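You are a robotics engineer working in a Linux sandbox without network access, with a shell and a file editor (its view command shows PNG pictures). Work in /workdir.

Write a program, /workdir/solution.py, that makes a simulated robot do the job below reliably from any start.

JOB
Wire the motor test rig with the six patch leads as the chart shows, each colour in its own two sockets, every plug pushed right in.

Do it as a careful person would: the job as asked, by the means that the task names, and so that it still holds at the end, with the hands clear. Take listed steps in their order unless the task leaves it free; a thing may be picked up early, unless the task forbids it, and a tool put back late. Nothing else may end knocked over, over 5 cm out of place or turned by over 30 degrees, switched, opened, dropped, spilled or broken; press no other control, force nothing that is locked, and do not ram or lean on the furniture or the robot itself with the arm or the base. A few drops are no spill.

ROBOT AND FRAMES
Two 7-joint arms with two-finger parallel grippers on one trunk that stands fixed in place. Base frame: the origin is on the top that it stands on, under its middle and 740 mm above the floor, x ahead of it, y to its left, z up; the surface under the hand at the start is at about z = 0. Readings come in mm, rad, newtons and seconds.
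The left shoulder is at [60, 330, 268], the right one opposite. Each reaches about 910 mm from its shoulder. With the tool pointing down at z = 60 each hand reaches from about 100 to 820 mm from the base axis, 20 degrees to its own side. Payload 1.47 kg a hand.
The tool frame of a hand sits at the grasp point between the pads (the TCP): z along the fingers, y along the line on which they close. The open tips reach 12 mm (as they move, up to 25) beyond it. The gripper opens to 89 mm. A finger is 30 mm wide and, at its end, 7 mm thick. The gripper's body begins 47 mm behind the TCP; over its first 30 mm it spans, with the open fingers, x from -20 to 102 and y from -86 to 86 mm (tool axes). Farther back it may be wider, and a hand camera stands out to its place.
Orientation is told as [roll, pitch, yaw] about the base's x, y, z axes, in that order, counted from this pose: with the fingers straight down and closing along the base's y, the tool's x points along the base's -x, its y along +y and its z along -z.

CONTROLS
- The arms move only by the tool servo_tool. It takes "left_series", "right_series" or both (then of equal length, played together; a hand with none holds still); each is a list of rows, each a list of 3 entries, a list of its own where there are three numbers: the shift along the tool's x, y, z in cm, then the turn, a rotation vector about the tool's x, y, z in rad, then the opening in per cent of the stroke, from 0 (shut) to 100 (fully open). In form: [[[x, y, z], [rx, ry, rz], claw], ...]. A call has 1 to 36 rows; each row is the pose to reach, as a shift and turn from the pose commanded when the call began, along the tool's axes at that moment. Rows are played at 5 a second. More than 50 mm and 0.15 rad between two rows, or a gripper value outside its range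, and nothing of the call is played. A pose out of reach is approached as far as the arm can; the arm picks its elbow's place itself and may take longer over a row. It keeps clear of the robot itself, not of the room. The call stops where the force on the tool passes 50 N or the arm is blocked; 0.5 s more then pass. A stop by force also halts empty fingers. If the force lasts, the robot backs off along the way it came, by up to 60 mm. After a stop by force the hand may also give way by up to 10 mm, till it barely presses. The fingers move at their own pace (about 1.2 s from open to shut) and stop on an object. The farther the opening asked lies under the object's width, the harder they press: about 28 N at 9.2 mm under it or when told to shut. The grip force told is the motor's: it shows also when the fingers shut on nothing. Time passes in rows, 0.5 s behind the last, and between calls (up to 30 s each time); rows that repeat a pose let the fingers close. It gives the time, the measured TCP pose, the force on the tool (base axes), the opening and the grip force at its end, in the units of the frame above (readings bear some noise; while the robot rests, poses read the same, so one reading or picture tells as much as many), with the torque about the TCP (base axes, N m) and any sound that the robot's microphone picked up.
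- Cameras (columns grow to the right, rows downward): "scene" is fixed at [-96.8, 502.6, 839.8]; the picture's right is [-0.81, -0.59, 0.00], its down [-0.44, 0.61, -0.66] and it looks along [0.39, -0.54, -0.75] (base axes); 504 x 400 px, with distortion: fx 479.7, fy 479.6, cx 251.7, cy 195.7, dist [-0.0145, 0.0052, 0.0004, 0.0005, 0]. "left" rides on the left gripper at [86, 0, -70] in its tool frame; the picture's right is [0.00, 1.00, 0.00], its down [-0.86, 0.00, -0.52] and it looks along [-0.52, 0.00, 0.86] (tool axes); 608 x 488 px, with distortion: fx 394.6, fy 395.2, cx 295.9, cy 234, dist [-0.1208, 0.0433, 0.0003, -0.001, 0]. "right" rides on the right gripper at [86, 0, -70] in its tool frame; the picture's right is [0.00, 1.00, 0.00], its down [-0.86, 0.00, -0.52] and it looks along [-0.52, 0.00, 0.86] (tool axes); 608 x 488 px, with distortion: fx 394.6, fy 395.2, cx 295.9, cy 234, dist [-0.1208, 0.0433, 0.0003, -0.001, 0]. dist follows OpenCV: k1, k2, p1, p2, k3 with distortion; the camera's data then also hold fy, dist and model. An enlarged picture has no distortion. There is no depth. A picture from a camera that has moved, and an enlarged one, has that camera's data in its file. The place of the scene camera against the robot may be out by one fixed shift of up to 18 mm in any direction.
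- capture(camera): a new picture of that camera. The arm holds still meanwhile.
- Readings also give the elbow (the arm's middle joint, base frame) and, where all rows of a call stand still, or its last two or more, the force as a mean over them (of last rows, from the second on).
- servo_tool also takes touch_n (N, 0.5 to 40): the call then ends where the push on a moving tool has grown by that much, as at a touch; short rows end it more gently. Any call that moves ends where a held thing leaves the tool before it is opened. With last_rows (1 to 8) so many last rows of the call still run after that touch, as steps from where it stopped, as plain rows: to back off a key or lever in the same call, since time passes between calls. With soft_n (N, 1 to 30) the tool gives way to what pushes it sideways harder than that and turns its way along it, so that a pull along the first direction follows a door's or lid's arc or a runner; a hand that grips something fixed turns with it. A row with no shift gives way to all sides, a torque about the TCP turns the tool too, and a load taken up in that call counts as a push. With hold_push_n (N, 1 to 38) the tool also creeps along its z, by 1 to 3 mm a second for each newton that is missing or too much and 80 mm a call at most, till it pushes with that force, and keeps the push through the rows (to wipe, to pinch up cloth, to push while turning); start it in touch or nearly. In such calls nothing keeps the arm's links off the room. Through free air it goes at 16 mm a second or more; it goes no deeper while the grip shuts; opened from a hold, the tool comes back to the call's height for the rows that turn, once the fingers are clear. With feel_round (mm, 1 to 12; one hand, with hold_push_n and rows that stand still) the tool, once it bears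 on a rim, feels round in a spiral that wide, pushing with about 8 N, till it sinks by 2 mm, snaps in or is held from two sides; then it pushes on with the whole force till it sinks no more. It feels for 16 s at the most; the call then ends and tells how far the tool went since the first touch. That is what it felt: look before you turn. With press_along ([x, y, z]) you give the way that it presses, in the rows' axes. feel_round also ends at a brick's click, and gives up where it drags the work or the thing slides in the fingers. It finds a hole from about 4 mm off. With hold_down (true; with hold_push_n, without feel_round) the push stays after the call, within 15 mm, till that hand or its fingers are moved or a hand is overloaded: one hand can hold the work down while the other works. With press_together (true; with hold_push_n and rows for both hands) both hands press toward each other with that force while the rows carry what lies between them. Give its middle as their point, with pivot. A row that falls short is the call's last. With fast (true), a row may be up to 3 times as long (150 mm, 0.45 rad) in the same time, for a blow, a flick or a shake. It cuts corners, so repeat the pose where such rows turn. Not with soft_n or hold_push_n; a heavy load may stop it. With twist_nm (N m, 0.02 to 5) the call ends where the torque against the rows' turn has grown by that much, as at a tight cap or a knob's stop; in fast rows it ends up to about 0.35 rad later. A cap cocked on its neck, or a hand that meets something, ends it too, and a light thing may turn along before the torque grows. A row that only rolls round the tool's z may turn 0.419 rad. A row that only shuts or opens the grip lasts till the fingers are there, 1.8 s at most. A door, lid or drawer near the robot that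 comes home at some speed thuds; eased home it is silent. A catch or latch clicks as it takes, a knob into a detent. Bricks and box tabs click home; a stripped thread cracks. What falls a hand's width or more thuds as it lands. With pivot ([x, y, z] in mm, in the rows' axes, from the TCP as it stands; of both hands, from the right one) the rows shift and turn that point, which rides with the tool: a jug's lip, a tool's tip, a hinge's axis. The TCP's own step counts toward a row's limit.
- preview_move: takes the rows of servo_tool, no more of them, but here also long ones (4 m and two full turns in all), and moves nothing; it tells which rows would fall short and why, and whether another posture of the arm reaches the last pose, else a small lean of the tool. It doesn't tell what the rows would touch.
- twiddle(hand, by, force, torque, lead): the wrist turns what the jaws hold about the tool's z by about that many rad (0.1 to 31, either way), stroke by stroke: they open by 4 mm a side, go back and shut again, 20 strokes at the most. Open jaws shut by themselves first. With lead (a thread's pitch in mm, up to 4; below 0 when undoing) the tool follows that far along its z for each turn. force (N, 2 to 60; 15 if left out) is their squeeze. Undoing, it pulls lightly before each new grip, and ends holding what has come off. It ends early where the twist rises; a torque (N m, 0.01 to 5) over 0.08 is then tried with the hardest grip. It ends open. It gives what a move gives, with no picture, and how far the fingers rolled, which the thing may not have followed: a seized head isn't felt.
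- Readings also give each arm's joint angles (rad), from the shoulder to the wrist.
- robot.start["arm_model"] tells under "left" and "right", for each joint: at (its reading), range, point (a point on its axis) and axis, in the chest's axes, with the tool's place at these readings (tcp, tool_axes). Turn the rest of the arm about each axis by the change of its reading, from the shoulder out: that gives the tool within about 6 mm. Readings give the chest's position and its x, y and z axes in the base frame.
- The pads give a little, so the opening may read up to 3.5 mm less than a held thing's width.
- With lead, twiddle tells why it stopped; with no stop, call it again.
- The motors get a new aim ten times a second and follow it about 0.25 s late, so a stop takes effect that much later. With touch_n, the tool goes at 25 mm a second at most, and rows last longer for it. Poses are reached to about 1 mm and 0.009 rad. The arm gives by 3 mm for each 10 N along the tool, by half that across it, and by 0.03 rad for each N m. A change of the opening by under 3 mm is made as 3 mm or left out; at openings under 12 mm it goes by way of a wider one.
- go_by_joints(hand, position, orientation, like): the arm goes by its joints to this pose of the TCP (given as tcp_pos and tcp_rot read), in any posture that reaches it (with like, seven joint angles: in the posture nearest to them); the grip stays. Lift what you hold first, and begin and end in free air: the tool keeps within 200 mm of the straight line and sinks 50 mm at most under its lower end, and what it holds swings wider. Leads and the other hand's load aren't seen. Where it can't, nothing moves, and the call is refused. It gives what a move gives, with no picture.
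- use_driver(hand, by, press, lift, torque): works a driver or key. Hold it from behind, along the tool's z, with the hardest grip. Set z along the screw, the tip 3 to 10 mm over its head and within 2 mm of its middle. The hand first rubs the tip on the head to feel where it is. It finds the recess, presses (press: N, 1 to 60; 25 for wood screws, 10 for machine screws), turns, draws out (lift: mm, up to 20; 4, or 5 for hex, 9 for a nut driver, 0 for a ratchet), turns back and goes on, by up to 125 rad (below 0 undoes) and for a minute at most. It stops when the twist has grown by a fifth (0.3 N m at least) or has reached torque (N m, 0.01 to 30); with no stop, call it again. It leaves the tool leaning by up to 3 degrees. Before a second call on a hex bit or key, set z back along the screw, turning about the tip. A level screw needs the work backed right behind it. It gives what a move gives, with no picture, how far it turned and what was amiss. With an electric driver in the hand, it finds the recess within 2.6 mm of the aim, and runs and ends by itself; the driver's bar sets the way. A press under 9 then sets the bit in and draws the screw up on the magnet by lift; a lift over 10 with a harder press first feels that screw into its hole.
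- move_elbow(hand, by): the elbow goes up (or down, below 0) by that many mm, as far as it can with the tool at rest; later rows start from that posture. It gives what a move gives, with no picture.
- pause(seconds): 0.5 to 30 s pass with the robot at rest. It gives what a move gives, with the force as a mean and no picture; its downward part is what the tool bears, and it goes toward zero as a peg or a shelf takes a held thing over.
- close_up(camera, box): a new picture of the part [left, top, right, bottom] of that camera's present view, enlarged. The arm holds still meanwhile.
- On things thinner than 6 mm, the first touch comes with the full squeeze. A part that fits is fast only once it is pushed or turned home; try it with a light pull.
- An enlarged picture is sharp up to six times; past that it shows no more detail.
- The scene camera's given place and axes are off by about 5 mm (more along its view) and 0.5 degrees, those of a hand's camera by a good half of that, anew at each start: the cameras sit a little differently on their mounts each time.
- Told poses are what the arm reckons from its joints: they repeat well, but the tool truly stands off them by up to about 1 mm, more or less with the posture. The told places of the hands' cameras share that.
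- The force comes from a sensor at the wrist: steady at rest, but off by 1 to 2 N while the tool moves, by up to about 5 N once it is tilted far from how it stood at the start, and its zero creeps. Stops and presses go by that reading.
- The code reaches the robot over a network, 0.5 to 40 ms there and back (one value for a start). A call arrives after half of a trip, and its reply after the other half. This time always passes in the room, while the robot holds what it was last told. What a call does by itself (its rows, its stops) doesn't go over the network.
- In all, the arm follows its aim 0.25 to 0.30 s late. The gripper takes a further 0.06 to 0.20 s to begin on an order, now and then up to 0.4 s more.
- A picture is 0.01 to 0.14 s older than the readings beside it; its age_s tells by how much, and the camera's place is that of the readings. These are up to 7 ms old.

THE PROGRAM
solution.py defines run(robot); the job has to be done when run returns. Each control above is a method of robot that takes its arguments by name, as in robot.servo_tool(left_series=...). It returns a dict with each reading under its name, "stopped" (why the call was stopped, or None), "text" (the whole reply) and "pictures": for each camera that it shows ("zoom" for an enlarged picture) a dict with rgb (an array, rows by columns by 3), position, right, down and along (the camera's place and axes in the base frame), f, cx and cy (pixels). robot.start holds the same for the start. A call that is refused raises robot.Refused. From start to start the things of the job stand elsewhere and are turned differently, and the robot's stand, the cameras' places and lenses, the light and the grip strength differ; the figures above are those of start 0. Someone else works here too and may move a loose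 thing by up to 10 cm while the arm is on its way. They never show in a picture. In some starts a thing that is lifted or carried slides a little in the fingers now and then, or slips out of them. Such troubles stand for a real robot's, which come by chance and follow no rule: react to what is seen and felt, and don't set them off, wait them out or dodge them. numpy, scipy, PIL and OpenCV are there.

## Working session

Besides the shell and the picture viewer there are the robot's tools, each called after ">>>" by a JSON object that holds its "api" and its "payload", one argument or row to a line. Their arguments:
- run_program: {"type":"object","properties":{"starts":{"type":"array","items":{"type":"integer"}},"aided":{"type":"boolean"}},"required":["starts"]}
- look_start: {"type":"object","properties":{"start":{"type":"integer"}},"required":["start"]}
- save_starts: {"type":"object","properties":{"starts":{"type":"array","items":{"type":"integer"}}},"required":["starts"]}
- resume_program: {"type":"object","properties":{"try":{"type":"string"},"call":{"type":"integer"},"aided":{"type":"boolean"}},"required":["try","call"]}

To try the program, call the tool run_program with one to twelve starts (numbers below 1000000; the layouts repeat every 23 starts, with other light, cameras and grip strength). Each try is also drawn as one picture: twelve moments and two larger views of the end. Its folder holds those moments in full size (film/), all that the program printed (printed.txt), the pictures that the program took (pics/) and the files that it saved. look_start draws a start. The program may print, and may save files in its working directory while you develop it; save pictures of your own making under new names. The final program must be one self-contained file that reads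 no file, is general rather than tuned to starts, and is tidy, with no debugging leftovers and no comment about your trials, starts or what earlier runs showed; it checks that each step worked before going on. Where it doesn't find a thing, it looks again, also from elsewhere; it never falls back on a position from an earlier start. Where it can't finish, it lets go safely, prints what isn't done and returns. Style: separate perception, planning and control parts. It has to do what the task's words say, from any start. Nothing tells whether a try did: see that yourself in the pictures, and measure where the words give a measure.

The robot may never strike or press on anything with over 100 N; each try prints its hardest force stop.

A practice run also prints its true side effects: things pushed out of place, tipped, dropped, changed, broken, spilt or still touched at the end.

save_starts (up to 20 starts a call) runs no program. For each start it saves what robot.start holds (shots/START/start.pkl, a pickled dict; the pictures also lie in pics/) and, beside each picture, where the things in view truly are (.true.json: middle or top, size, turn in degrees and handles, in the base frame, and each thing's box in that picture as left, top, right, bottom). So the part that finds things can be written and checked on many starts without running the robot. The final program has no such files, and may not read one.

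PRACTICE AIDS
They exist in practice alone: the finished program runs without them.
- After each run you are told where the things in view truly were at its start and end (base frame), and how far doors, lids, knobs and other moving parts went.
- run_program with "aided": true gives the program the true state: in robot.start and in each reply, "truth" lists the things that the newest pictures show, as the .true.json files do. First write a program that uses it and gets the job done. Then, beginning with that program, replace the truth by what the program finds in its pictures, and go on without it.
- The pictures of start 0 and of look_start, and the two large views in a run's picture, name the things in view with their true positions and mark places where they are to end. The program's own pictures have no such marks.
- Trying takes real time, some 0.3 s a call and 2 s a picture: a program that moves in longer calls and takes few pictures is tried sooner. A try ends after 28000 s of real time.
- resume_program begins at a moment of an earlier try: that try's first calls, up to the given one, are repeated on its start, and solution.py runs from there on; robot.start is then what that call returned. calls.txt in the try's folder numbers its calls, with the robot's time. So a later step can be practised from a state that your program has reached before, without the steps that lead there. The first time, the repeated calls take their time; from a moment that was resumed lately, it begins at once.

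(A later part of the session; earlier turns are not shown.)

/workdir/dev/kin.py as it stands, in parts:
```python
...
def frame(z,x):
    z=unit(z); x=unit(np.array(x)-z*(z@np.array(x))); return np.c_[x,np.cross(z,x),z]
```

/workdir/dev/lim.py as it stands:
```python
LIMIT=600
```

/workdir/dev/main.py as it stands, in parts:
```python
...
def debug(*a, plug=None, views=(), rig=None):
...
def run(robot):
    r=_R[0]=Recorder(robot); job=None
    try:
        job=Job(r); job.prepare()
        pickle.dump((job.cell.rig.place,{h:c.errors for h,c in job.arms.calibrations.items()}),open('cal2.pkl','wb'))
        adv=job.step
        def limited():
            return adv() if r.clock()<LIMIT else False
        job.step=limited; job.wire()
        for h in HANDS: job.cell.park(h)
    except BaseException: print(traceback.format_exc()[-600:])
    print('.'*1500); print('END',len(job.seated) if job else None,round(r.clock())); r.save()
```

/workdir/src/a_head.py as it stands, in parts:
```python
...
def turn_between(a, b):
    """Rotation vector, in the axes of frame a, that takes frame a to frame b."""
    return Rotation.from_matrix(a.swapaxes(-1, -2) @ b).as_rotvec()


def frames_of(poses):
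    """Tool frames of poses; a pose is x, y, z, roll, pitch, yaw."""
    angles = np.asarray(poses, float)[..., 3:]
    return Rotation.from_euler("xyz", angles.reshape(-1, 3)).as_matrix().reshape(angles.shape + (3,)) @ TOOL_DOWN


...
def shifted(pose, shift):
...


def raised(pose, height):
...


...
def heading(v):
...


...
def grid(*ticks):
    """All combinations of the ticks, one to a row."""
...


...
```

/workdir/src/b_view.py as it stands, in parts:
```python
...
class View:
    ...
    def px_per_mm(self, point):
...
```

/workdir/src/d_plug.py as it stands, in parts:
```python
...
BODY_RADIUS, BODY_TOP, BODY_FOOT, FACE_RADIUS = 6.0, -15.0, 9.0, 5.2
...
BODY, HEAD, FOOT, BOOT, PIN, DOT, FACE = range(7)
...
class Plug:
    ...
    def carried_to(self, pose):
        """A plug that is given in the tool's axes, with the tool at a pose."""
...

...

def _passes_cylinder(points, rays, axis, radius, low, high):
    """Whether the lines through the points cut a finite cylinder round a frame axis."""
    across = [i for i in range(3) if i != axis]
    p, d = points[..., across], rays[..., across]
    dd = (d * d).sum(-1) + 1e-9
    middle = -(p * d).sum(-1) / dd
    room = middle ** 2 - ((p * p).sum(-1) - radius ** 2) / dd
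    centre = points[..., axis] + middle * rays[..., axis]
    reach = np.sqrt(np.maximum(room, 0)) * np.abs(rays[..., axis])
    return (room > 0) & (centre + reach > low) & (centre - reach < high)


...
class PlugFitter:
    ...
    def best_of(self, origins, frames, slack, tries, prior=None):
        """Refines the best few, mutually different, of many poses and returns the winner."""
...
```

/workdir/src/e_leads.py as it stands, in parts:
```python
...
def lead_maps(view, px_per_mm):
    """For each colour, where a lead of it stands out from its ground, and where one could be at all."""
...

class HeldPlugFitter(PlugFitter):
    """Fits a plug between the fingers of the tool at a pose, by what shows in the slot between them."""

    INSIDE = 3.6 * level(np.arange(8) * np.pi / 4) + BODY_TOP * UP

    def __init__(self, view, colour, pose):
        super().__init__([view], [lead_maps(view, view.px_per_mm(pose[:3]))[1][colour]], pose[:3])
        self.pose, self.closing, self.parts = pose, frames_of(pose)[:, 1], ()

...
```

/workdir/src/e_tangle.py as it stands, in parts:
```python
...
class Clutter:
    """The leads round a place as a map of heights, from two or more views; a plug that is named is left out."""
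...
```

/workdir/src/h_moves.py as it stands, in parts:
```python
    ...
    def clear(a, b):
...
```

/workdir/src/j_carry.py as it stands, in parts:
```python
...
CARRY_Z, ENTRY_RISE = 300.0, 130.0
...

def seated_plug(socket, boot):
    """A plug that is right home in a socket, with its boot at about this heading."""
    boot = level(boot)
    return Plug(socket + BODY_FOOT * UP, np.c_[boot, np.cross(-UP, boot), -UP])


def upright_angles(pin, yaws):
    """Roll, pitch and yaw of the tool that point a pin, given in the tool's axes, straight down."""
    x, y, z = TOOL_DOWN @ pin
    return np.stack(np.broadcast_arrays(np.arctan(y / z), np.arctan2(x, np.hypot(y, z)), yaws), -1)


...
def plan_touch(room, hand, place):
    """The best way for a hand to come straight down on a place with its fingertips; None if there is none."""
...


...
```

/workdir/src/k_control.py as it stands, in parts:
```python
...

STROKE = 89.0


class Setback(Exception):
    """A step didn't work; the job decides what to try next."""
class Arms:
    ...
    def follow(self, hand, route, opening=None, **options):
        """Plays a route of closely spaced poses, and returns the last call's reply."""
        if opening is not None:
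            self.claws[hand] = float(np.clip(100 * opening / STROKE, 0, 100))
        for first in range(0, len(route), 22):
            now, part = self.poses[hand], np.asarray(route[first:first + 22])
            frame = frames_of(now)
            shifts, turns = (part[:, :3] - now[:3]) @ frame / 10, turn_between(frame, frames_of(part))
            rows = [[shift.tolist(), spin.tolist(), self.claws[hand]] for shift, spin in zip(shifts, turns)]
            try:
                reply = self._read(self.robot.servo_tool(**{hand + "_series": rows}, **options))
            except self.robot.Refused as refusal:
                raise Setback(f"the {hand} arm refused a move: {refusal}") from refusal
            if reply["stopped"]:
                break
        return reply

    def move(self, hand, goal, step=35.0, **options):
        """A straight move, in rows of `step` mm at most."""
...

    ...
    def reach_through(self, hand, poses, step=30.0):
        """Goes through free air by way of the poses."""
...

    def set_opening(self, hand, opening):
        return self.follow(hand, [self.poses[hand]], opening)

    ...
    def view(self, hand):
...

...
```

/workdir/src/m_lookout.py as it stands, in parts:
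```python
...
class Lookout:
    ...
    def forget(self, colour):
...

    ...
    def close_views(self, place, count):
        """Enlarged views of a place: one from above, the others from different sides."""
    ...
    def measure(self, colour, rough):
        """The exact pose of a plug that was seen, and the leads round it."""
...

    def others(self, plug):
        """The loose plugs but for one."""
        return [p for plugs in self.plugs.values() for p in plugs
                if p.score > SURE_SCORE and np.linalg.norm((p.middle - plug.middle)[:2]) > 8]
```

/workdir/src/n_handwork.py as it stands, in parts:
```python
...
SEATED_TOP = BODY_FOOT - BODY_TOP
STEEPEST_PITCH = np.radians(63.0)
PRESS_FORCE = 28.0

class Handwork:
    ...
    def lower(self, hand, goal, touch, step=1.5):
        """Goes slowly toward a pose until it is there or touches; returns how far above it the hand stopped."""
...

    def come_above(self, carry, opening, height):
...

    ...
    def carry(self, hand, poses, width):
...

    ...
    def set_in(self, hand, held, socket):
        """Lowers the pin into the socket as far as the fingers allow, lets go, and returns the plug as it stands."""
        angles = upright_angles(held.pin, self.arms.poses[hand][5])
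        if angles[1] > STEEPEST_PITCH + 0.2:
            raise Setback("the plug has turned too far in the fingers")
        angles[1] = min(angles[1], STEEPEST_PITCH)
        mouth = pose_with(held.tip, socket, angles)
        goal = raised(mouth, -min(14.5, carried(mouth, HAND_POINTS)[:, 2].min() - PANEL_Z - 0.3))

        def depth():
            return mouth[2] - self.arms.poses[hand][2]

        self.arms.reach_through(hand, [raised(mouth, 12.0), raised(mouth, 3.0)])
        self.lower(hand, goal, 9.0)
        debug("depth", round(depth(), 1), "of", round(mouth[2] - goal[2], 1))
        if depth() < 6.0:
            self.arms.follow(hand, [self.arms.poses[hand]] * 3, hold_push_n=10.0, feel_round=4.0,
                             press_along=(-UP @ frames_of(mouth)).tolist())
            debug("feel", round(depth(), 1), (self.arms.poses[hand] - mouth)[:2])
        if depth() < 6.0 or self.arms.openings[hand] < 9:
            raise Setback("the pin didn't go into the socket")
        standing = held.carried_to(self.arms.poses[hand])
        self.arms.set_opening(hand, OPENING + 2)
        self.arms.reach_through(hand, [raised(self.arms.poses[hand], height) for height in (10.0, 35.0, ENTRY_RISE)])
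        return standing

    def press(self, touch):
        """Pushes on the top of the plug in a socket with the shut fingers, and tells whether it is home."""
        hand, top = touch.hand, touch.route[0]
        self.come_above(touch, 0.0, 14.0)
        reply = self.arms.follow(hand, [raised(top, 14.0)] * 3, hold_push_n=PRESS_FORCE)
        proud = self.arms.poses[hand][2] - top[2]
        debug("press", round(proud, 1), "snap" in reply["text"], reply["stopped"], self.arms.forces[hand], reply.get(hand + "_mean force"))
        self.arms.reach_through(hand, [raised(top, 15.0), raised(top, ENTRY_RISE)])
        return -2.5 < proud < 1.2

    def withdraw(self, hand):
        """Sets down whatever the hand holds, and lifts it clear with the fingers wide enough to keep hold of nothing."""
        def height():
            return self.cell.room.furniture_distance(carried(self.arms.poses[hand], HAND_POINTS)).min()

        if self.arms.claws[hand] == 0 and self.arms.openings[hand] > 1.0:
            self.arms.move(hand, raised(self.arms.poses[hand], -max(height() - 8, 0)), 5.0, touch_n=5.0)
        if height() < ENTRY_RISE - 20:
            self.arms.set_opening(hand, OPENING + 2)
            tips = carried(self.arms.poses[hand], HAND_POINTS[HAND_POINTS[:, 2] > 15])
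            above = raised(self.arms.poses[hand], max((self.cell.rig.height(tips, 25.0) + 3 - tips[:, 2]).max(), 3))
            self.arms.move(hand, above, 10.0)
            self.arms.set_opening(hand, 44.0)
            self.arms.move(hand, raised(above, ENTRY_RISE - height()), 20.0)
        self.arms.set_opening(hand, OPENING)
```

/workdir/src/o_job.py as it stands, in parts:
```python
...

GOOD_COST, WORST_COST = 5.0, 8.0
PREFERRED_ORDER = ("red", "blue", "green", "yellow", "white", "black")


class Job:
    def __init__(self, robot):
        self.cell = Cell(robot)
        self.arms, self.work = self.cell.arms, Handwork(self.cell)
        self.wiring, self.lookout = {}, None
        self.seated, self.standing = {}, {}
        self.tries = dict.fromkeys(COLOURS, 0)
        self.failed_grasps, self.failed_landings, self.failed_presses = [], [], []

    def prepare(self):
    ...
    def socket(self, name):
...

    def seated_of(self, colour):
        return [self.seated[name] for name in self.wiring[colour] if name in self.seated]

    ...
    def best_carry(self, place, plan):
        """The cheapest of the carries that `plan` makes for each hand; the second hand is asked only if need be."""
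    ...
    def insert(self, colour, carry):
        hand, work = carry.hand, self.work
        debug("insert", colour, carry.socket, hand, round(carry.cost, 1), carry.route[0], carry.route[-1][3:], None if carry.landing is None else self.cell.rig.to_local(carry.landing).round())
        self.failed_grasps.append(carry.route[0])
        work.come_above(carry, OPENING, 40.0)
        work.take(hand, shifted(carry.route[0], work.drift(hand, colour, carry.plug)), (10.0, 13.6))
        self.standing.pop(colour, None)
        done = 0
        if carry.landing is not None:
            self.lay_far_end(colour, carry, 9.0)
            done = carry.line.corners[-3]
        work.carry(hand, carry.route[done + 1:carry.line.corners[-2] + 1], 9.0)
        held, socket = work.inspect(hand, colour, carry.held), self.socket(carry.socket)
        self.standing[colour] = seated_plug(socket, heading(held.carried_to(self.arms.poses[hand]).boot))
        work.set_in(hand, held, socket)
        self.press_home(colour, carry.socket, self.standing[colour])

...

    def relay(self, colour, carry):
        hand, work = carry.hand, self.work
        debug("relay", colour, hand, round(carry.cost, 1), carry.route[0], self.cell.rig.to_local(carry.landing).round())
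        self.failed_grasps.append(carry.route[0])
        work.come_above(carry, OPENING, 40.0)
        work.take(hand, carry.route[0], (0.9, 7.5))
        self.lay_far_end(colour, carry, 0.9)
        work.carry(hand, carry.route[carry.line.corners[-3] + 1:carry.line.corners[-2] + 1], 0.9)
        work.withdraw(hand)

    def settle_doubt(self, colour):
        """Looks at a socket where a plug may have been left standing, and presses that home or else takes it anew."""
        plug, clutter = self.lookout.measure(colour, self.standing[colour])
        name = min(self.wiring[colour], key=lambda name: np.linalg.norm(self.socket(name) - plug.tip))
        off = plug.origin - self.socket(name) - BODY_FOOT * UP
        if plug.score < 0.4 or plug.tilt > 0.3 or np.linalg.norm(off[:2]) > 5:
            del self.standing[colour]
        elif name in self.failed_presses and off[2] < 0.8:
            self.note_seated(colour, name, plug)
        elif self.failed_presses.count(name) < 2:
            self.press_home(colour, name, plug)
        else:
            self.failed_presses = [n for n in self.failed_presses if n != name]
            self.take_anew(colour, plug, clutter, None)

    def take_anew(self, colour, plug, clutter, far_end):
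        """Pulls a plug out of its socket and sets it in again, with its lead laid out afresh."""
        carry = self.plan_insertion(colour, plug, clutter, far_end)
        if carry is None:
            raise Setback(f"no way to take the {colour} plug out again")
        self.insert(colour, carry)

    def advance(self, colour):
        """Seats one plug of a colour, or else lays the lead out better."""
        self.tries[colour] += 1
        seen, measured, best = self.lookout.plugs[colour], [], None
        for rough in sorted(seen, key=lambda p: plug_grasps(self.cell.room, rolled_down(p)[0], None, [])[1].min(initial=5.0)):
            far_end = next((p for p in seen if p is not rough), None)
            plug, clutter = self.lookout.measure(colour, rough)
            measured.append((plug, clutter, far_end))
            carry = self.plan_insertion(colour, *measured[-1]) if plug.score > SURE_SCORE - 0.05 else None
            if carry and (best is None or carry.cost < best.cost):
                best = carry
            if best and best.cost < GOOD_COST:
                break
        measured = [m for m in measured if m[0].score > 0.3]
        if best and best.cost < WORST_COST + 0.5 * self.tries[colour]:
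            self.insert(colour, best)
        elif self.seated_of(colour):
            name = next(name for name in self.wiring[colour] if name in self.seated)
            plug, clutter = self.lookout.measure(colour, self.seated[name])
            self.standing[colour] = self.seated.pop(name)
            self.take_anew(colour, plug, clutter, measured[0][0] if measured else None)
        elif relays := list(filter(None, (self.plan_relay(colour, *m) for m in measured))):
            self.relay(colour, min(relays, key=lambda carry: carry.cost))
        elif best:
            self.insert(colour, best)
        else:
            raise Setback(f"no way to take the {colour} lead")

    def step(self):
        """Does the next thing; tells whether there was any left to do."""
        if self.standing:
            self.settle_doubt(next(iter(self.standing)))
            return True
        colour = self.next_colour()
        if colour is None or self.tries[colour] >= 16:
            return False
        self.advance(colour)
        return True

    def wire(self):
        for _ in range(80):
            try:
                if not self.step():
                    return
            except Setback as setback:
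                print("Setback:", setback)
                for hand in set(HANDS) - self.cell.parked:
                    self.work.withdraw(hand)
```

```bash
cd /workdir; python3 - <<'E'
import re
def sub(f,a,b,n=1):
    s=open(f).read(); assert a in s,(f,a); open(f,'w').write(s.replace(a,b,n))
sub('src/k_control.py','''            frame = frames_of(now)
            shifts, turns = (part[:, :3] - now[:3]) @ frame / 10, turn_between(frame, frames_of(part))
            rows = [[shift.tolist(), spin.tolist(), self.claws[hand]] for shift, spin in zip(shifts, turns)]
''','''            frame = frames_of(now)
            shifts, turns = (part[:, :3] - now[:3]) @ frame / 10, turn_between(frame, frames_of(part))
            rows = [[shift.tolist(), spin.tolist(), self.claws[hand]] for shift, spin in zip(shifts, turns)]
''')
sub('src/k_control.py','''    def set_opening(self''','''    def push(self, hand, force, unloaded):
        """One step toward a straight downward push. The hand gives way to side loads, which would wedge a pin."""
        excess = self.forces[hand] - unloaded - force * UP
        self.follow(hand, [shifted(self.poses[hand], np.clip(YIELDING * excess, -10, 10))])

    def set_opening(self''')
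sub('src/k_control.py','STROKE = 89.0\n','STROKE = 89.0\nYIELDING = np.array([0.4, 0.4, 0.36])  # mm for each newton\n')
s=open('src/n_handwork.py').read()
a=s.index('        self.arms.reach_through(hand, [raised(mouth, 12.0)'); b=s.index('    def withdraw')
s=s[:a]+'''        self.arms.reach_through(hand, [raised(mouth, 12.0), raised(mouth, 3.0)])
        unloaded = self.arms.forces[hand]
        self.lower(hand, goal, 6.0)
        debug("depth", round(depth(), 1), "of", round(mouth[2] - goal[2], 1))
        if depth() < 4.0:
            self.arms.follow(hand, [self.arms.poses[hand]] * 3, hold_push_n=10.0, feel_round=4.0,
                             press_along=(-UP @ frames_of(mouth)).tolist())
            debug("feel", round(depth(), 1), (self.arms.poses[hand] - mouth)[:2], self.arms.forces[hand] - unloaded)
        self.bear_down(hand, (5.0, 7.0, 8.0, 8.0), unloaded, min(mouth[2] - 9.0, goal[2] + 4.0))
        debug("stood", round(depth(), 1))
        if depth() < 6.0 or self.arms.openings[hand] < 9:
            raise Setback("the pin didn't go into the socket")
        self.arms.set_opening(hand, OPENING + 2)
        self.arms.reach_through(hand, [raised(self.arms.poses[hand], height) for height in (10.0, 35.0, ENTRY_RISE)])

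    def bear_down(self, hand, forces, unloaded, floor):
        """Pushes down with each force in turn until the hand is below a height, eases off, and returns the height reached."""
        for force in forces:
            if self.arms.poses[hand][2] > floor:
                self.arms.push(hand, force, unloaded)
                debug("  push", force, round(self.arms.poses[hand][2] - floor, 1), self.arms.forces[hand] - unloaded) if VERBOSE else None
        reached = self.arms.poses[hand][2]
        for _ in range(4):
            if np.linalg.norm(self.arms.forces[hand] - unloaded) > 2.5:
                self.arms.push(hand, 0.0, unloaded)
        return reached

    def press(self, touch):
        """Pushes on the top of the plug in a socket with the shut fingers, and tells whether it is home."""
        hand, top = touch.hand, touch.route[0]
        self.come_above(touch, 0.0, 17.0)
        unloaded = self.arms.forces[hand]
        first = self.lower(hand, raised(top, -4.0), 4.0) - 4.0
        proud = self.bear_down(hand, PRESS_FORCES, unloaded, top[2] + 0.8) - top[2]
        if proud < 0.8:
            proud = self.bear_down(hand, PRESS_FORCES[1:4], unloaded, top[2] - 2.5) - top[2]
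        debug("press", round(first, 1), round(proud, 1))
        self.arms.move(hand, raised(top, 15.0))
        self.arms.reach_through(hand, [raised(top, ENTRY_RISE)])
        return -2.5 < proud < 0.8

'''+s[b:]
s=s.replace('PRESS_FORCE = 28.0','PRESS_FORCES = (7.0, 12.0, 16.0, 20.0, 23.0, 26.0, 28.0, 29.0, 30.0, 30.0, 30.0)')
s=s.replace('as far as the fingers allow, lets go, and returns the plug as it stands.','as far as it goes easily and the fingers allow, and lets go.')
open('src/n_handwork.py','w').write(s)

# standing plug fit
s=open('src/e_leads.py').read()
s=s.replace('''class HeldPlugFitter(''','''class StandingPlugFitter(PlugFitter):
    """Fits a plug that stands in a socket, right home or not."""

    def telling(self, points, parts):
        return (parts != FACE) & (points[..., 2] > PANEL_Z + 0.5)

    def fit(self, socket):
        def in_socket(origin, frame):
            return np.r_[np.cross(socket - origin, frame[:, 2]) / 1.0, frame[:2, 2] / 0.1]

        plugs = [seated_plug(socket + proud * UP, boot) for proud, boot in grid(range(0, 14, 2), np.arange(36) * np.pi / 18)]
        return self.best_of(np.array([p.origin for p in plugs]), np.array([p.frame for p in plugs]), 1.8, 5, in_socket)


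class HeldPlugFitter(''')
open('src/e_leads.py','w').write(s)
s=open('src/j_carry.py').read()
a=s.index('def seated_plug'); b=s.index('def upright_angles'); f=s[a:b]
open('src/j_carry.py','w').write(s[:a]+s[b:])
sub('src/d_plug.py','def _passes_cylinder',f+'def _passes_cylinder')
sub('src/m_lookout.py','''    def others(self''','''    def measure_standing(self, colour, socket, count=3):
        """The exact pose of the plug in a socket, with a low score if there is none; and the leads round it."""
        middle = socket + 14 * UP
        views = self.close_views(middle, count)
        possible = [lead_maps(view, view.px_per_mm(middle))[1][colour] for view in views]
        plug = StandingPlugFitter(views, possible, middle).fit(socket)
        debug("standing", colour, plug=plug, views=views, rig=self.cell.rig)
        return plug, Clutter(views, self.cell.rig, middle, colour, plug)

    def others(self''')
s=open('src/o_job.py').read()
s=s.replace('''        self.failed_grasps, self.failed_landings, self.failed_presses = [], [], []
''','''        self.presses, self.checked = dict.fromkeys(SOCKETS, 0), set()
        self.failed_grasps, self.failed_landings = [], []
''')
a=s.index('        self.standing[colour] = seated_plug(socket, head'); b=s.index('    def relay(')
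s=s[:a]+'''        self.standing[colour], self.presses[carry.socket] = carry.socket, 0
        boot = heading(held.carried_to(self.arms.poses[hand]).boot)
        work.set_in(hand, held, socket)
        self.press_home(colour, carry.socket, boot)

    def press_home(self, colour, name, boot):
        self.presses[name] += 1
        top = self.socket(name) + SEATED_TOP * UP
        touch = self.best_carry(top, lambda hand, room: [plan_touch(room, hand, top)])
        if touch is None or not self.work.press(touch):
            raise Setback(f"the {colour} plug is not home in {name}")
        self.note_seated(colour, name, boot)

    def note_seated(self, colour, name, boot):
        self.seated[name] = seated_plug(self.socket(name), boot)
        self.standing.pop(colour, None)
        self.lookout.forget(colour)
        debug("SEATED", colour, name, len(self.seated))

'''+s[b:]
a=s.index('    def settle_doubt'); b=s.index('    def take_anew')
s=s[:a]+'''    def settle_doubt(self, colour):
        """Looks at a socket where a plug may have been left standing, and presses that home or else takes it anew."""
        name = self.standing[colour]
        plug, clutter = self.lookout.measure_standing(colour, self.socket(name))
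        if plug.score < STANDING_SCORE:
            del self.standing[colour]
            self.lookout.hints[colour] = self.socket(name)[None]
        elif self.presses[name] and self.proud(plug) < 1.0:
            self.note_seated(colour, name, heading(plug.boot))
        elif self.presses[name] < 2:
            self.press_home(colour, name, heading(plug.boot))
        else:
            self.presses[name] = 0
            self.take_anew(colour, plug, clutter, None)

    def check(self, name):
        """Looks whether a plug is still home in its socket."""
        colour = next(colour for colour, names in self.wiring.items() if name in names)
        plug, _ = self.lookout.measure_standing(colour, self.socket(name), 2)
        if plug.score > STANDING_SCORE and self.proud(plug) < 1.5:
            self.checked.add(name)
        else:
            del self.seated[name]
            self.standing[colour], self.presses[name] = name, 0

'''+s[b:]
s=s.replace('''    def seated_of(self''','''    @staticmethod
    def proud(plug):
        return plug.origin[2] - PANEL_Z - BODY_FOOT

    def seated_of(self''')
s=s.replace('''            plug, clutter = self.lookout.measure(colour, self.seated[name])
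            self.standing[colour] = self.seated.pop(name)
''','''            plug, clutter = self.lookout.measure_standing(colour, self.socket(name))
            self.standing[colour] = name
            del self.seated[name]
''')
s=s.replace('''        if colour is None or self.tries[colour] >= 16:
            return False
        self.advance(colour)
        return True
''','''        if colour is not None and self.tries[colour] < 16:
            self.checked.clear()
            self.advance(colour)
        elif unchecked := [name for name in SOCKETS if name in self.seated and name not in self.checked]:
            self.check(unchecked[0])
        else:
            return False
        return True
''')
s=s.replace('range(80)','range(150)').replace('GOOD_COST, WORST_COST = 5.0, 8.0\n','GOOD_COST, WORST_COST = 5.0, 8.0\nSTANDING_SCORE = 0.45\n')
open('src/o_job.py','w').write(s)
sub('dev/main.py',"print('.'*1500);","print('.\\n'*16);")
open('dev/lim.py','w').write('LIMIT=1500\nVERBOSE=True\n')
E
dev/mk.sh dev/main.py dev/lim.py
```

```text
built
```

>>> {"api": "run_program", "payload": {
  "starts": [0,6,12,14],
  "aided": true
}}

```text
start 0: the program ran to its end; ended at 1553 s after 887 calls; force stops 2, the hardest at 50 N; side effects: none; picture: runs/029_start0/film.png
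truly, at the start (base frame, mm): red patch lead middle [272.0, 312.0, 24.0]; red banana plug middle [373.0, 315.0, 26.0], turned -178.0 degrees; black patch lead middle [406.0, 225.0, 17.0]; black banana plug middle [314.0, 255.0, 26.0], turned -5.0 degrees; black banana plug middle [472.0, 203.0, 6.0], turned -103.0 degrees; white patch lead middle [330.0, 285.0, 24.0]; white banana plug middle [230.0, 289.0, 24.0], turned 0.0 degrees; white banana plug middle [430.0, 289.0, 24.0], turned 180.0 degrees; yellow patch lead middle [330.0, -323.0, 24.0]; yellow banana plug middle [230.0, -319.0, 24.0], turned 0.0 degrees; yellow banana plug middle [430.0, -319.0, 24.0], turned 180.0 degrees; blue patch lead middle [356.0, -329.0, 26.0]; blue banana plug middle [304.0, -309.0, 26.0], turned 50.0 degrees; blue banana plug middle [351.0, -294.0, 26.0], turned -32.0 degrees; green patch lead middle [391.0, -347.0, 29.0]; green banana plug middle [293.0, -369.0, 27.0], turned 13.0 degrees
truly, at the end (base frame, mm): red patch lead middle [416.0, 101.0, 50.0]; red banana plug middle [384.0, 39.0, 46.0], turned 27.0 degrees; red banana plug middle [356.0, 139.0, 46.0], turned -1.0 degrees; black patch lead middle [336.0, 49.0, 50.0]; black banana plug middle [305.0, 136.0, 46.0], turned -49.0 degrees; black banana plug middle [345.0, -21.0, 52.0], turned -169.0 degrees; white patch lead middle [167.0, 142.0, 20.0]; white banana plug middle [77.0, 179.0, 6.0], turned -3.0 degrees; white banana plug middle [257.0, 123.0, 48.0], turned 177.0 degrees; yellow patch lead middle [327.0, -35.0, 47.0]; yellow banana plug middle [302.0, 35.0, 46.0], turned -21.0 degrees; yellow banana plug middle [376.0, -69.0, 46.0], turned -153.0 degrees; blue patch lead middle [559.0, -394.0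, 28.0]; blue banana plug middle [548.0, -356.0, 5.0], turned -75.0 degrees; blue banana plug middle [603.0, -408.0, 7.0], turned -154.0 degrees
.52 ['white>black', 'black>white'] 
[793 1404s] measure black d079 at [-19.8 265.3  25.3] tilt 91 boot 1 score 0.74
[793 1404s] grasps [2.6] 1 
[793 1404s] insert black 0 V left 3.6 [306.3  238.46  49.9   -0.14  -0.51   1.55] [0.   1.08 1.31] [-58.  -6.  42.] 
[798 1416s] drift [-0.19  0.32 -0.32] d080 at [-20.  265.6  26. ] tilt 91 boot 1 score 0.67
[801 1421s] shut 12.0 high 1.2 
[805 1433s] landed None d081
[807 1438s] inspect [1.58 0.48 1.45] d082 at [-28.8 152.9  95.3] tilt 1 boot -0 score 0.66
[809 1443s] depth 6.8 of 10.4 
[810 1444s]   push 5.0 1.3 [-0.6  0.7  2.4] 
[811 1444s]   push 7.0 -0.4 [ 1.2 -2.4  2.8] 
[813 1446s] stood 9.4 
[819 1456s]   push 7.0 5.5 [-0.1  0.   4.5] 
[820 1457s]   push 12.0 5.4 [-1.1  0.7  9.2] 
[821 1458s]   push 16.0 5.6 [-1.9  2.8 15.8] 
[822 1458s]   push 20.0 4.4 [-1.   0.2 13.2] 
[823 1459s]   push 23.0 3.6 [-4.   2.7 22.5] 
[824 1460s]   push 26.0 -0.5 [ 0.2 -0.2  0.9] 
[825 1461s]   push 12.0 2.6 [-2.7  2.5 10.8] 
[826 1462s]   push 16.0 2.6 [-3.2  1.5 14.6] 
[827 1463s]   push 20.0 2.6 [-2.1  2.9 18.7] 
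[829 1464s] press 6.7 0.1 
[831 1466s] SEATED black 0 V 5 
[837 1476s] search black [] 
[843 1483s] standing black d083 at [-28.2 154.   51.1] tilt 2 boot 2 score 0.58
[843 1483s] grasps [0.53 0.56 0.56] 0 
[843 1483s] insert black 0 V left 1.3 [304.79 137.94  77.49  -0.     0.03   3.  ] [ 0.   -0.    2.62] [-58.  -6.  42.] 
[846 1491s] drift [ 0.13 -0.12  0.06] d084 at [-28.1 153.8  51.1] tilt 2 boot 2 score 0.57
[849 1496s] shut 12.0 high -0.2 
[852 1504s] landed [-123.  146.  -36.] d085 at [-179.6  138.9    3.6] tilt 39 boot 11 score 0.59
[854 1512s] landed [12. 23.  6.] d086 at [-46.1  15.8  44.8] tilt 18 boot 12 score 0.59
[856 1519s] inspect [-1.33  0.25 -0.02] d087 at [-28.7 153.7  95.8] tilt 2 boot -2 score 0.55
[858 1523s] depth 6.7 of 14.5 
[859 1524s]   push 5.0 3.6 [-1.4  2.3  2.6] 
[860 1525s]   push 7.0 2.1 [-0.5 -0.2  2.3] 
[861 1526s]   push 8.0 0.4 [-1.1  0.6  5.1] 
[862 1526s]   push 8.0 0.1 [-0.9 -0.5  6.5] 
[864 1528s] stood 10.4 
[870 1537s]   push 7.0 5.6 [-0.7  0.4  4.8] 
[871 1538s]   push 12.0 5.5 [-2.9  1.6 11.5] 
[872 1539s]   push 16.0 4.7 [-1.   0.9 10.9] 
[873 1539s]   push 20.0 3.8 [-2.6  2.4 18. ] 
[874 1540s]   push 23.0 -0.5 [-0.1 -0.2 10.7] 
[878 1543s]   push 12.0 2.8 [-2.1  1.1  9.2] 
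[879 1544s]   push 16.0 2.8 [-1.5  2.5 13.3] 
[880 1545s]   push 20.0 2.8 [-2.   2.6 17.4] 
[883 1547s] press 6.2 0.3 
[885 1550s] SEATED black 0 V 5 
.
.
.
.
.
.
.
.
.
.
.
.
.
.
.
.

END 5 1553

start 6: the program ran to its end; ended at 1521 s after 903 calls; force stops 0; side effects: none; picture: runs/029_start6/film.png
truly, at the start (base frame, mm): red patch lead middle [335.0, 204.0, 29.0]; red banana plug middle [298.0, 205.0, 28.0], turned 92.0 degrees; red banana plug middle [351.0, 222.0, 29.0], turned 100.0 degrees; black patch lead middle [257.0, 139.0, 23.0]; black banana plug middle [161.0, 137.0, 7.0], turned 57.0 degrees; black banana plug middle [357.0, 128.0, 26.0], turned 176.0 degrees; white patch lead middle [255.0, 179.0, 23.0]; white banana plug middle [169.0, 176.0, 8.0], turned -56.0 degrees; white banana plug middle [355.0, 192.0, 28.0], turned -171.0 degrees; yellow patch lead middle [274.0, -404.0, 29.0]; yellow banana plug middle [190.0, -393.0, 7.0], turned -44.0 degrees; yellow banana plug middle [374.0, -400.0, 27.0], turned -175.0 degrees; blue patch lead middle [341.0, -426.0, 34.0]; blue banana plug middle [305.0, -415.0, 26.0], turned 22.0 degrees; blue banana plug middle [335.0, -384.0, 33.0], turned -134.0 degrees; green patch lead middle [267.0, -463.0, 30.0]
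truly, at the end (base frame, mm): red patch lead middle [370.0, -35.0, 54.0]; red banana plug middle [342.0, -33.0, 41.0], turned -16.0 degrees; red banana plug middle [391.0, -48.0, 52.0], turned -3.0 degrees; black patch lead middle [310.0, -44.0, 57.0]; black banana plug middle [252.0, -64.0, 46.0], turned -12.0 degrees; black banana plug middle [304.0, 36.0, 46.0], turned -57.0 degrees; yellow patch lead middle [335.0, -142.0, 39.0]; yellow banana plug middle [376.0, -168.0, 46.0], turned -162.0 degrees; yellow banana plug middle [301.0, -65.0, 46.0], turned -35.0 degrees; blue patch lead middle [226.0, -189.0, 32.0]; blue banana plug middle [175.0, -163.0, 6.0], turned -12.0 degrees; blue banana plug middle [292.0, -167.0, 48.0], turned 173.0 degrees; green patch lead middle [276.0, -211.0, 33.0]; green banana plug middle [246.0, -170.0, 46.0], turned -123.0 degrees; green banana plug middle [312.0, -265.0, 46.0], turned 89.0 degrees
.   246.1    5.5] tilt 88 boot 14 score 0.68
[811 1383s] grasps [3.47] 14 
[811 1383s] insert black GROUND left 4.7 [172.97 124.46  30.63  -0.    -0.46   2.58] [-0.    1.08  1.31] [ 38. 162.  42.] 
[815 1393s] drift [ 0.23 -0.29  0.06] d086 at [-165.8  245.8    6.3] tilt 88 boot 14 score 0.68
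[818 1398s] shut 12.1 high -0.5 
[821 1408s] landed [ 50. -42.   6.] d087 at [ 85.5 121.1  47.6] tilt 83 boot -5 score 0.65
[823 1416s] landed [-30. -41.   6.] d088 at [  6.4 123.4  48.1] tilt 91 boot 1 score 0.63
[825 1423s] landed [-11.  26.   6.] d089 at [ 24.6 189.2  48.2] tilt 93 boot 6 score 0.72
[827 1429s] inspect [-3.58  0.33  1.87] d090 at [-80.8  51.6  90.8] tilt 2 boot 0 score 0.62
[829 1434s] depth 7.9 of 14.5 
[830 1435s]   push 5.0 2.5 [-0.4  0.2  2.3] 
[831 1436s]   push 7.0 0.9 [ 0.3 -0.5  2.5] 
[832 1436s]   push 8.0 -0.5 [0.  0.4 5.1] 
[834 1438s] stood 10.9 
[840 1448s]   push 7.0 5.3 [-0.1  1.   4. ] 
[841 1449s]   push 12.0 4.6 [-0.7  2.1  9.5] 
[842 1450s]   push 16.0 4.1 [-1.3  4.2 15.3] 
[843 1451s]   push 20.0 0.2 [-0.8  0.   7.7] 
[844 1452s]   push 23.0 -0.9 [-1.   3.8 20. ] 
[847 1454s]   push 12.0 2.1 [-0.9  3.5 10.1] 
[848 1454s]   push 16.0 2.1 [-2.2  4.3 15.2] 
[849 1455s]   push 20.0 2.0 [-2.1  2.6 18.4] 
[851 1457s] press 6.3 -0.5 
[853 1459s] SEATED black GROUND 5 
[855 1461s] search black (31,151,46)0.73 [] 
[861 1467s] measure black d091 at [ 32.2 151.6  50.2] tilt 75 boot -1 score 0.72
[861 1467s] grasps [6.42 6.57 6.65] 0 
[861 1467s] insert black 0 V left 6.6 [371.13  35.97  75.69   0.    -0.53   3.04] [0.   0.79 3.67] None 
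[865 1475s] drift [-0.18 -0.14  0.11] d092 at [ 32.  151.5  50. ] tilt 75 boot -1 score 0.67
[868 1481s] shut 12.1 high -0.8 
[871 1487s] inspect [-1.97  0.3  -2.73] d093 at [-29.2 153.6  95.4] tilt 5 boot -0 score 0.49
[873 1491s] depth 4.8 of 11.0 
[874 1492s]   push 5.0 3.7 [-1.  -1.3  2.8] 
[875 1492s]   push 7.0 1.8 [-1.1 -1.1  3.1] 
[876 1493s]   push 8.0 0.7 [-0.8  0.7  6.4] 
[877 1494s]   push 8.0 0.7 [ 0.7 -0.8  5.4] 
[880 1496s] stood 8.2 
[886 1506s]   push 7.0 6.1 [0. 0. 4.] 
[887 1507s]   push 12.0 6.0 [-0.3  2.6  9.6] 
[888 1508s]   push 16.0 5.9 [-2.   2.8 14.1] 
[889 1509s]   push 20.0 3.8 [-0.3  1.7 13.6] 
[890 1509s]   push 23.0 -0.8 [-0.9  0.  11.6] 
[894 1512s]   push 12.0 2.5 [-1.8  2.3  9.8] 
[895 1513s]   push 16.0 2.5 [-2.5  3.  13.9] 
[896 1514s]   push 20.0 2.5 [-1.3  2.1 16.3] 
[900 1517s] press 6.9 -0.0 
[902 1519s] SEATED black 0 V 6 
.
.
.
.
.
.
.
.
.
.
.
.
.
.
.
.

END 6 1521

start 12: the program ran to its end; ended at 1514 s after 1007 calls; force stops 0; side effects: none; picture: runs/029_start12/film.png
truly, at the start (base frame, mm): red patch lead middle [280.0, 79.0, 24.0]; red banana plug middle [180.0, 83.0, 24.0], turned 0.0 degrees; red banana plug middle [380.0, 83.0, 24.0], turned 180.0 degrees; black patch lead middle [345.0, 11.0, 22.0]; black banana plug middle [264.0, 13.0, 26.0], turned 93.0 degrees; black banana plug middle [428.0, -37.0, 19.0], turned 112.0 degrees; white patch lead middle [413.0, 44.0, 19.0]; white banana plug middle [314.0, 58.0, 26.0], turned -12.0 degrees; white banana plug middle [486.0, 58.0, 6.0], turned -34.0 degrees; yellow patch lead middle [265.0, -649.0, 18.0]; yellow banana plug middle [211.0, -688.0, 6.0], turned -110.0 degrees; yellow banana plug middle [305.0, -586.0, 26.0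], turned 9.0 degrees; blue patch lead middle [278.0, -557.0, 24.0]; blue banana plug middle [251.0, -557.0, 25.0], turned 120.0 degrees; blue banana plug middle [304.0, -542.0, 26.0], turned 8.0 degrees; green patch lead middle [182.0, -617.0, 23.0]
truly, at the end (base frame, mm): red patch lead middle [357.0, -131.0, 47.0]; red banana plug middle [306.0, -110.0, 46.0], turned 19.0 degrees; red banana plug middle [332.0, -210.0, 46.0], turned 58.0 degrees; black patch lead middle [248.0, -260.0, 72.0]; black banana plug middle [197.0, -212.0, 52.0], turned 149.0 degrees; black banana plug middle [332.0, -297.0, 51.0], turned 160.0 degrees; white patch lead middle [244.0, -60.0, 64.0]; white banana plug middle [200.0, -109.0, 52.0], turned 7.0 degrees; white banana plug middle [255.0, -3.0, 28.0], turned 69.0 degrees; yellow patch lead middle [259.0, -650.0, 18.0]; yellow banana plug middle [203.0, -686.0, 6.0], turned -111.0 degrees; yellow banana plug middle [304.0, -590.0, 26.0], turned 5.0 degrees; blue patch lead middle [285.0, -274.0, 63.0]; blue banana plug middle [281.0, -299.0, 49.0], turned -53.0 degrees; blue banana plug middle [312.0, -265.0, 47.0], turned 68.0 degrees; green patch lead middle [221.0, -360.0, 52.0]
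score 0.75
Setback: the green plug is not home in OUT B
[823 1283s] standing green d076 at [-81.7 -52.5  57.4] tilt 2 boot -0 score 0.74
[823 1283s] grasps [0.06 0.06 0.06] 0 
Setback: no way to take the green plug out again
[834 1298s] standing green d077 at [-81.7 -52.3  57.2] tilt 1 boot -0 score 0.74
Setback: the green plug is not home in OUT B
[845 1311s] standing green d078 at [-81.6 -52.5  57.6] tilt 2 boot -0 score 0.74
Setback: the green plug is not home in OUT B
[856 1324s] standing green d079 at [-81.6 -52.6  57.7] tilt 2 boot -0 score 0.75
[856 1324s] grasps [0.06 0.06 0.06] 0 
Setback: no way to take the green plug out again
[867 1339s] standing green d080 at [-81.6 -52.6  57. ] tilt 2 boot -0 score 0.74
Setback: the green plug is not home in OUT B
[878 1352s] standing green d081 at [-81.5 -52.4  58. ] tilt 2 boot -0 score 0.74
Setback: the green plug is not home in OUT B
[889 1365s] standing green d082 at [-81.5 -52.4  57.2] tilt 2 boot -0 score 0.74
[889 1365s] grasps [0.06 0.06 0.06] 0 
Setback: no way to take the green plug out again
[900 1380s] standing green d083 at [-81.6 -52.4  57.4] tilt 2 boot -0 score 0.74
Setback: the green plug is not home in OUT B
[911 1393s] standing green d084 at [-81.6 -52.5  57.2] tilt 2 boot -0 score 0.75
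Setback: the green plug is not home in OUT B
[922 1407s] standing green d085 at [-81.7 -52.5  57.3] tilt 2 boot -0 score 0.74
[922 1407s] grasps [0.06 0.06 0.06] 0 
Setback: no way to take the green plug out again
[933 1421s] standing green d086 at [-81.6 -52.5  57.4] tilt 2 boot -0 score 0.75
Setback: the green plug is not home in OUT B
[944 1434s] standing green d087 at [-81.6 -52.4  57.6] tilt 2 boot -0 score 0.74
Setback: the green plug is not home in OUT B
[955 1447s] standing green d088 at [-81.6 -52.6  57.5] tilt 2 boot -0 score 0.74
[955 1447s] grasps [0.06 0.06 0.07] 0 
Setback: no way to take the green plug out again
[966 1461s] standing green d089 at [-81.7 -52.6  57.6] tilt 2 boot -0 score 0.75
Setback: the green plug is not home in OUT B
[977 1474s] standing green d090 at [-81.6 -52.4  57.3] tilt 2 boot -0 score 0.75
Setback: the green plug is not home in OUT B
[988 1487s] standing green d091 at [-81.6 -52.5  57.5] tilt 2 boot -0 score 0.74
[988 1487s] grasps [0.06 0.06 0.06] 0 
Setback: no way to take the green plug out again
[999 1502s] standing green d092 at [-81.6 -52.5  57.6] tilt 2 boot -0 score 0.74
Setback: the green plug is not home in OUT B
.
.
.
.
.
.
.
.
.
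.
.
.
.
.
.
.

END 3 1514

start 14: the program ran to its end; ended at 1509 s after 980 calls; force stops 3, the hardest at 50 N; side effects: none; picture: runs/029_start14/film.png
truly, at the start (base frame, mm): red patch lead middle [306.0, 3.0, 31.0]; red banana plug middle [297.0, 4.0, 32.0], turned 160.0 degrees; red banana plug middle [337.0, 33.0, 26.0], turned -150.0 degrees; black patch lead middle [218.0, -88.0, 3.0]; black banana plug middle [128.0, -92.0, 12.0], turned 49.0 degrees; black banana plug middle [317.0, -84.0, 15.0], turned -171.0 degrees; white patch lead middle [330.0, -15.0, 24.0]; white banana plug middle [230.0, -11.0, 24.0], turned 0.0 degrees; white banana plug middle [430.0, -11.0, 24.0], turned 180.0 degrees; yellow patch lead middle [330.0, -623.0, 24.0]; yellow banana plug middle [230.0, -619.0, 24.0], turned 0.0 degrees; yellow banana plug middle [430.0, -619.0, 24.0], turned 180.0 degrees; blue patch lead middle [122.0, -599.0, 11.0]; blue banana plug middle [44.0, -614.0, 10.0], turned -146.0 degrees; blue banana plug middle [218.0, -588.0, 25.0], turned -171.0 degrees; green patch lead middle [226.0, -669.0, 21.0]
truly, at the end (base frame, mm): red patch lead middle [306.0, 3.0, 31.0]; red banana plug middle [297.0, 4.0, 32.0], turned 160.0 degrees; black patch lead middle [218.0, -88.0, 3.0]; black banana plug middle [128.0, -92.0, 12.0], turned 49.0 degrees; black banana plug middle [317.0, -84.0, 15.0], turned -171.0 degrees; white patch lead middle [330.0, -15.0, 24.0]; white banana plug middle [230.0, -11.0, 24.0], turned 0.0 degrees; yellow patch lead middle [291.0, -328.0, 52.0]; yellow banana plug middle [211.0, -307.0, 33.0], turned -23.0 degrees; yellow banana plug middle [377.0, -364.0, 46.0], turned 135.0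 degrees; blue patch lead middle [303.0, -401.0, 46.0]; blue banana plug middle [301.0, -368.0, 48.0], turned -19.0 degrees; blue banana plug middle [255.0, -467.0, 46.0], turned 32.0 degrees; green patch lead middle [256.0, -424.0, 49.0]; green banana plug middle [308.0, -468.0, 46.0], turned 161.0 degrees; green banana plug middle [244.0, -368.0, 51.0], turned -160.0 degrees
sh 5.0 5.1 [ 0.3 -0.8  4.6] 
[882 1362s]   push 7.0 4.9 [ 0.3 -0.9  6.8] 
[883 1363s]   push 8.0 4.7 [ 0.3 -1.   7.1] 
[884 1364s]   push 8.0 4.6 [ 0.3 -1.1  7. ] 
[885 1365s] stood 5.6 
Setback: the pin didn't go into the socket
[897 1376s] standing green d082 at [-82.  -52.1  49.4] tilt 1 boot -1 score 0.13
[899 1379s] search green (-48,-31,48)0.72 [] 
[905 1386s] measure green d083 at [-48.5 -31.   47.6] tilt 89 boot 62 score 0.71
[905 1386s] grasps [] 0 
[911 1394s] standing green d084 at [ -17.6 -154.1   51.2] tilt 1 boot -0 score 0.71
[911 1394s] grasps [0.68 0.69 0.91] 0 
[911 1394s] insert green MINUS right 2.1 [ 326.34 -462.92   73.63   -0.01    0.35    0.4 ] [-0.    0.35  1.31] [  62. -294.   20.] 
[916 1409s] drift [-0.35  0.32  0.02] d085 at [ -17.9 -153.8   51.3] tilt 1 boot -0 score 0.71
[919 1414s] shut 12.0 high -0.2 
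[922 1423s] landed [-65.  22.   6.] d086 at [  -2.2 -269.6   27.2] tilt 115 boot -0 score 0.73
[924 1430s] landed [12.  2.  6.] d087 at [  75.3 -288.7   25.9] tilt 89 boot 13 score 0.73
[926 1435s] inspect [ 0.64 -0.22  0.37] d088 at [ -17.5 -153.7   95.1] tilt 1 boot 1 score 0.69
[928 1440s] depth 6.5 of 14.5 
[929 1441s]   push 5.0 3.8 [-1.2  0.2  2.4] 
[930 1442s]   push 7.0 1.3 [-1.4  0.   2.7] 
[931 1442s]   push 8.0 0.6 [-0.7  1.4  3.9] 
[932 1443s]   push 8.0 0.1 [-0.6 -0.1  6.1] 
[934 1445s] stood 10.4 
[940 1454s]   push 7.0 5.3 [-0.8  0.8  4.4] 
[941 1455s]   push 12.0 4.4 [-1.2  0.8  9.1] 
[942 1455s]   push 16.0 4.1 [-3.3  1.4 15.4] 
[943 1456s]   push 20.0 3.1 [-1.7  1.5 14.8] 
[944 1457s]   push 23.0 -0.9 [-0.2  0.3 12. ] 
[948 1460s]   push 12.0 2.3 [-1.6  2.7  9.2] 
[949 1461s]   push 16.0 2.2 [-4.8  0.1 14. ] 
[950 1462s]   push 20.0 2.2 [-2.4  2.7 16.9] 
[952 1463s] press 6.0 -0.3 
[954 1465s] SEATED green MINUS 4 
[956 1467s] search green (4,-228,4)0.77 [] 
[963 1475s] measure green d089 at [   6.1 -230.6   17.3] tilt 47 boot -16 score 0.81
[963 1475s] grasps [1.57 1.87 3.08] 0 
[963 1475s] insert green OUT B right 1.8 [ 336.55 -548.64   44.77   -0.      0.13    1.7 ] [-0.    0.96  1.57] None 
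[967 1483s] drift [-0.03  0.27  0.21] d090 at [   6.  -230.3   17.6] tilt 47 boot -16 score 0.78
[970 1488s] shut 12.0 high -0.8 
[973 1494s] inspect [-0.22  0.15 -1.06] d091 at [-82.  -51.5  95.7] tilt 1 boot -0 score 0.74
[975 1498s] depth 1.3 of 14.5 
[976 1502s] feel 11.5 [-0.07  1.3 ] [ 0.2 -0.5  0.7] 
[976 1502s] stood 11.5 
Setback: the green plug is not home in OUT B
.
.
.
.
.
.
.
.
.
.
.
.
.
.
.
.

END 4 1509
```

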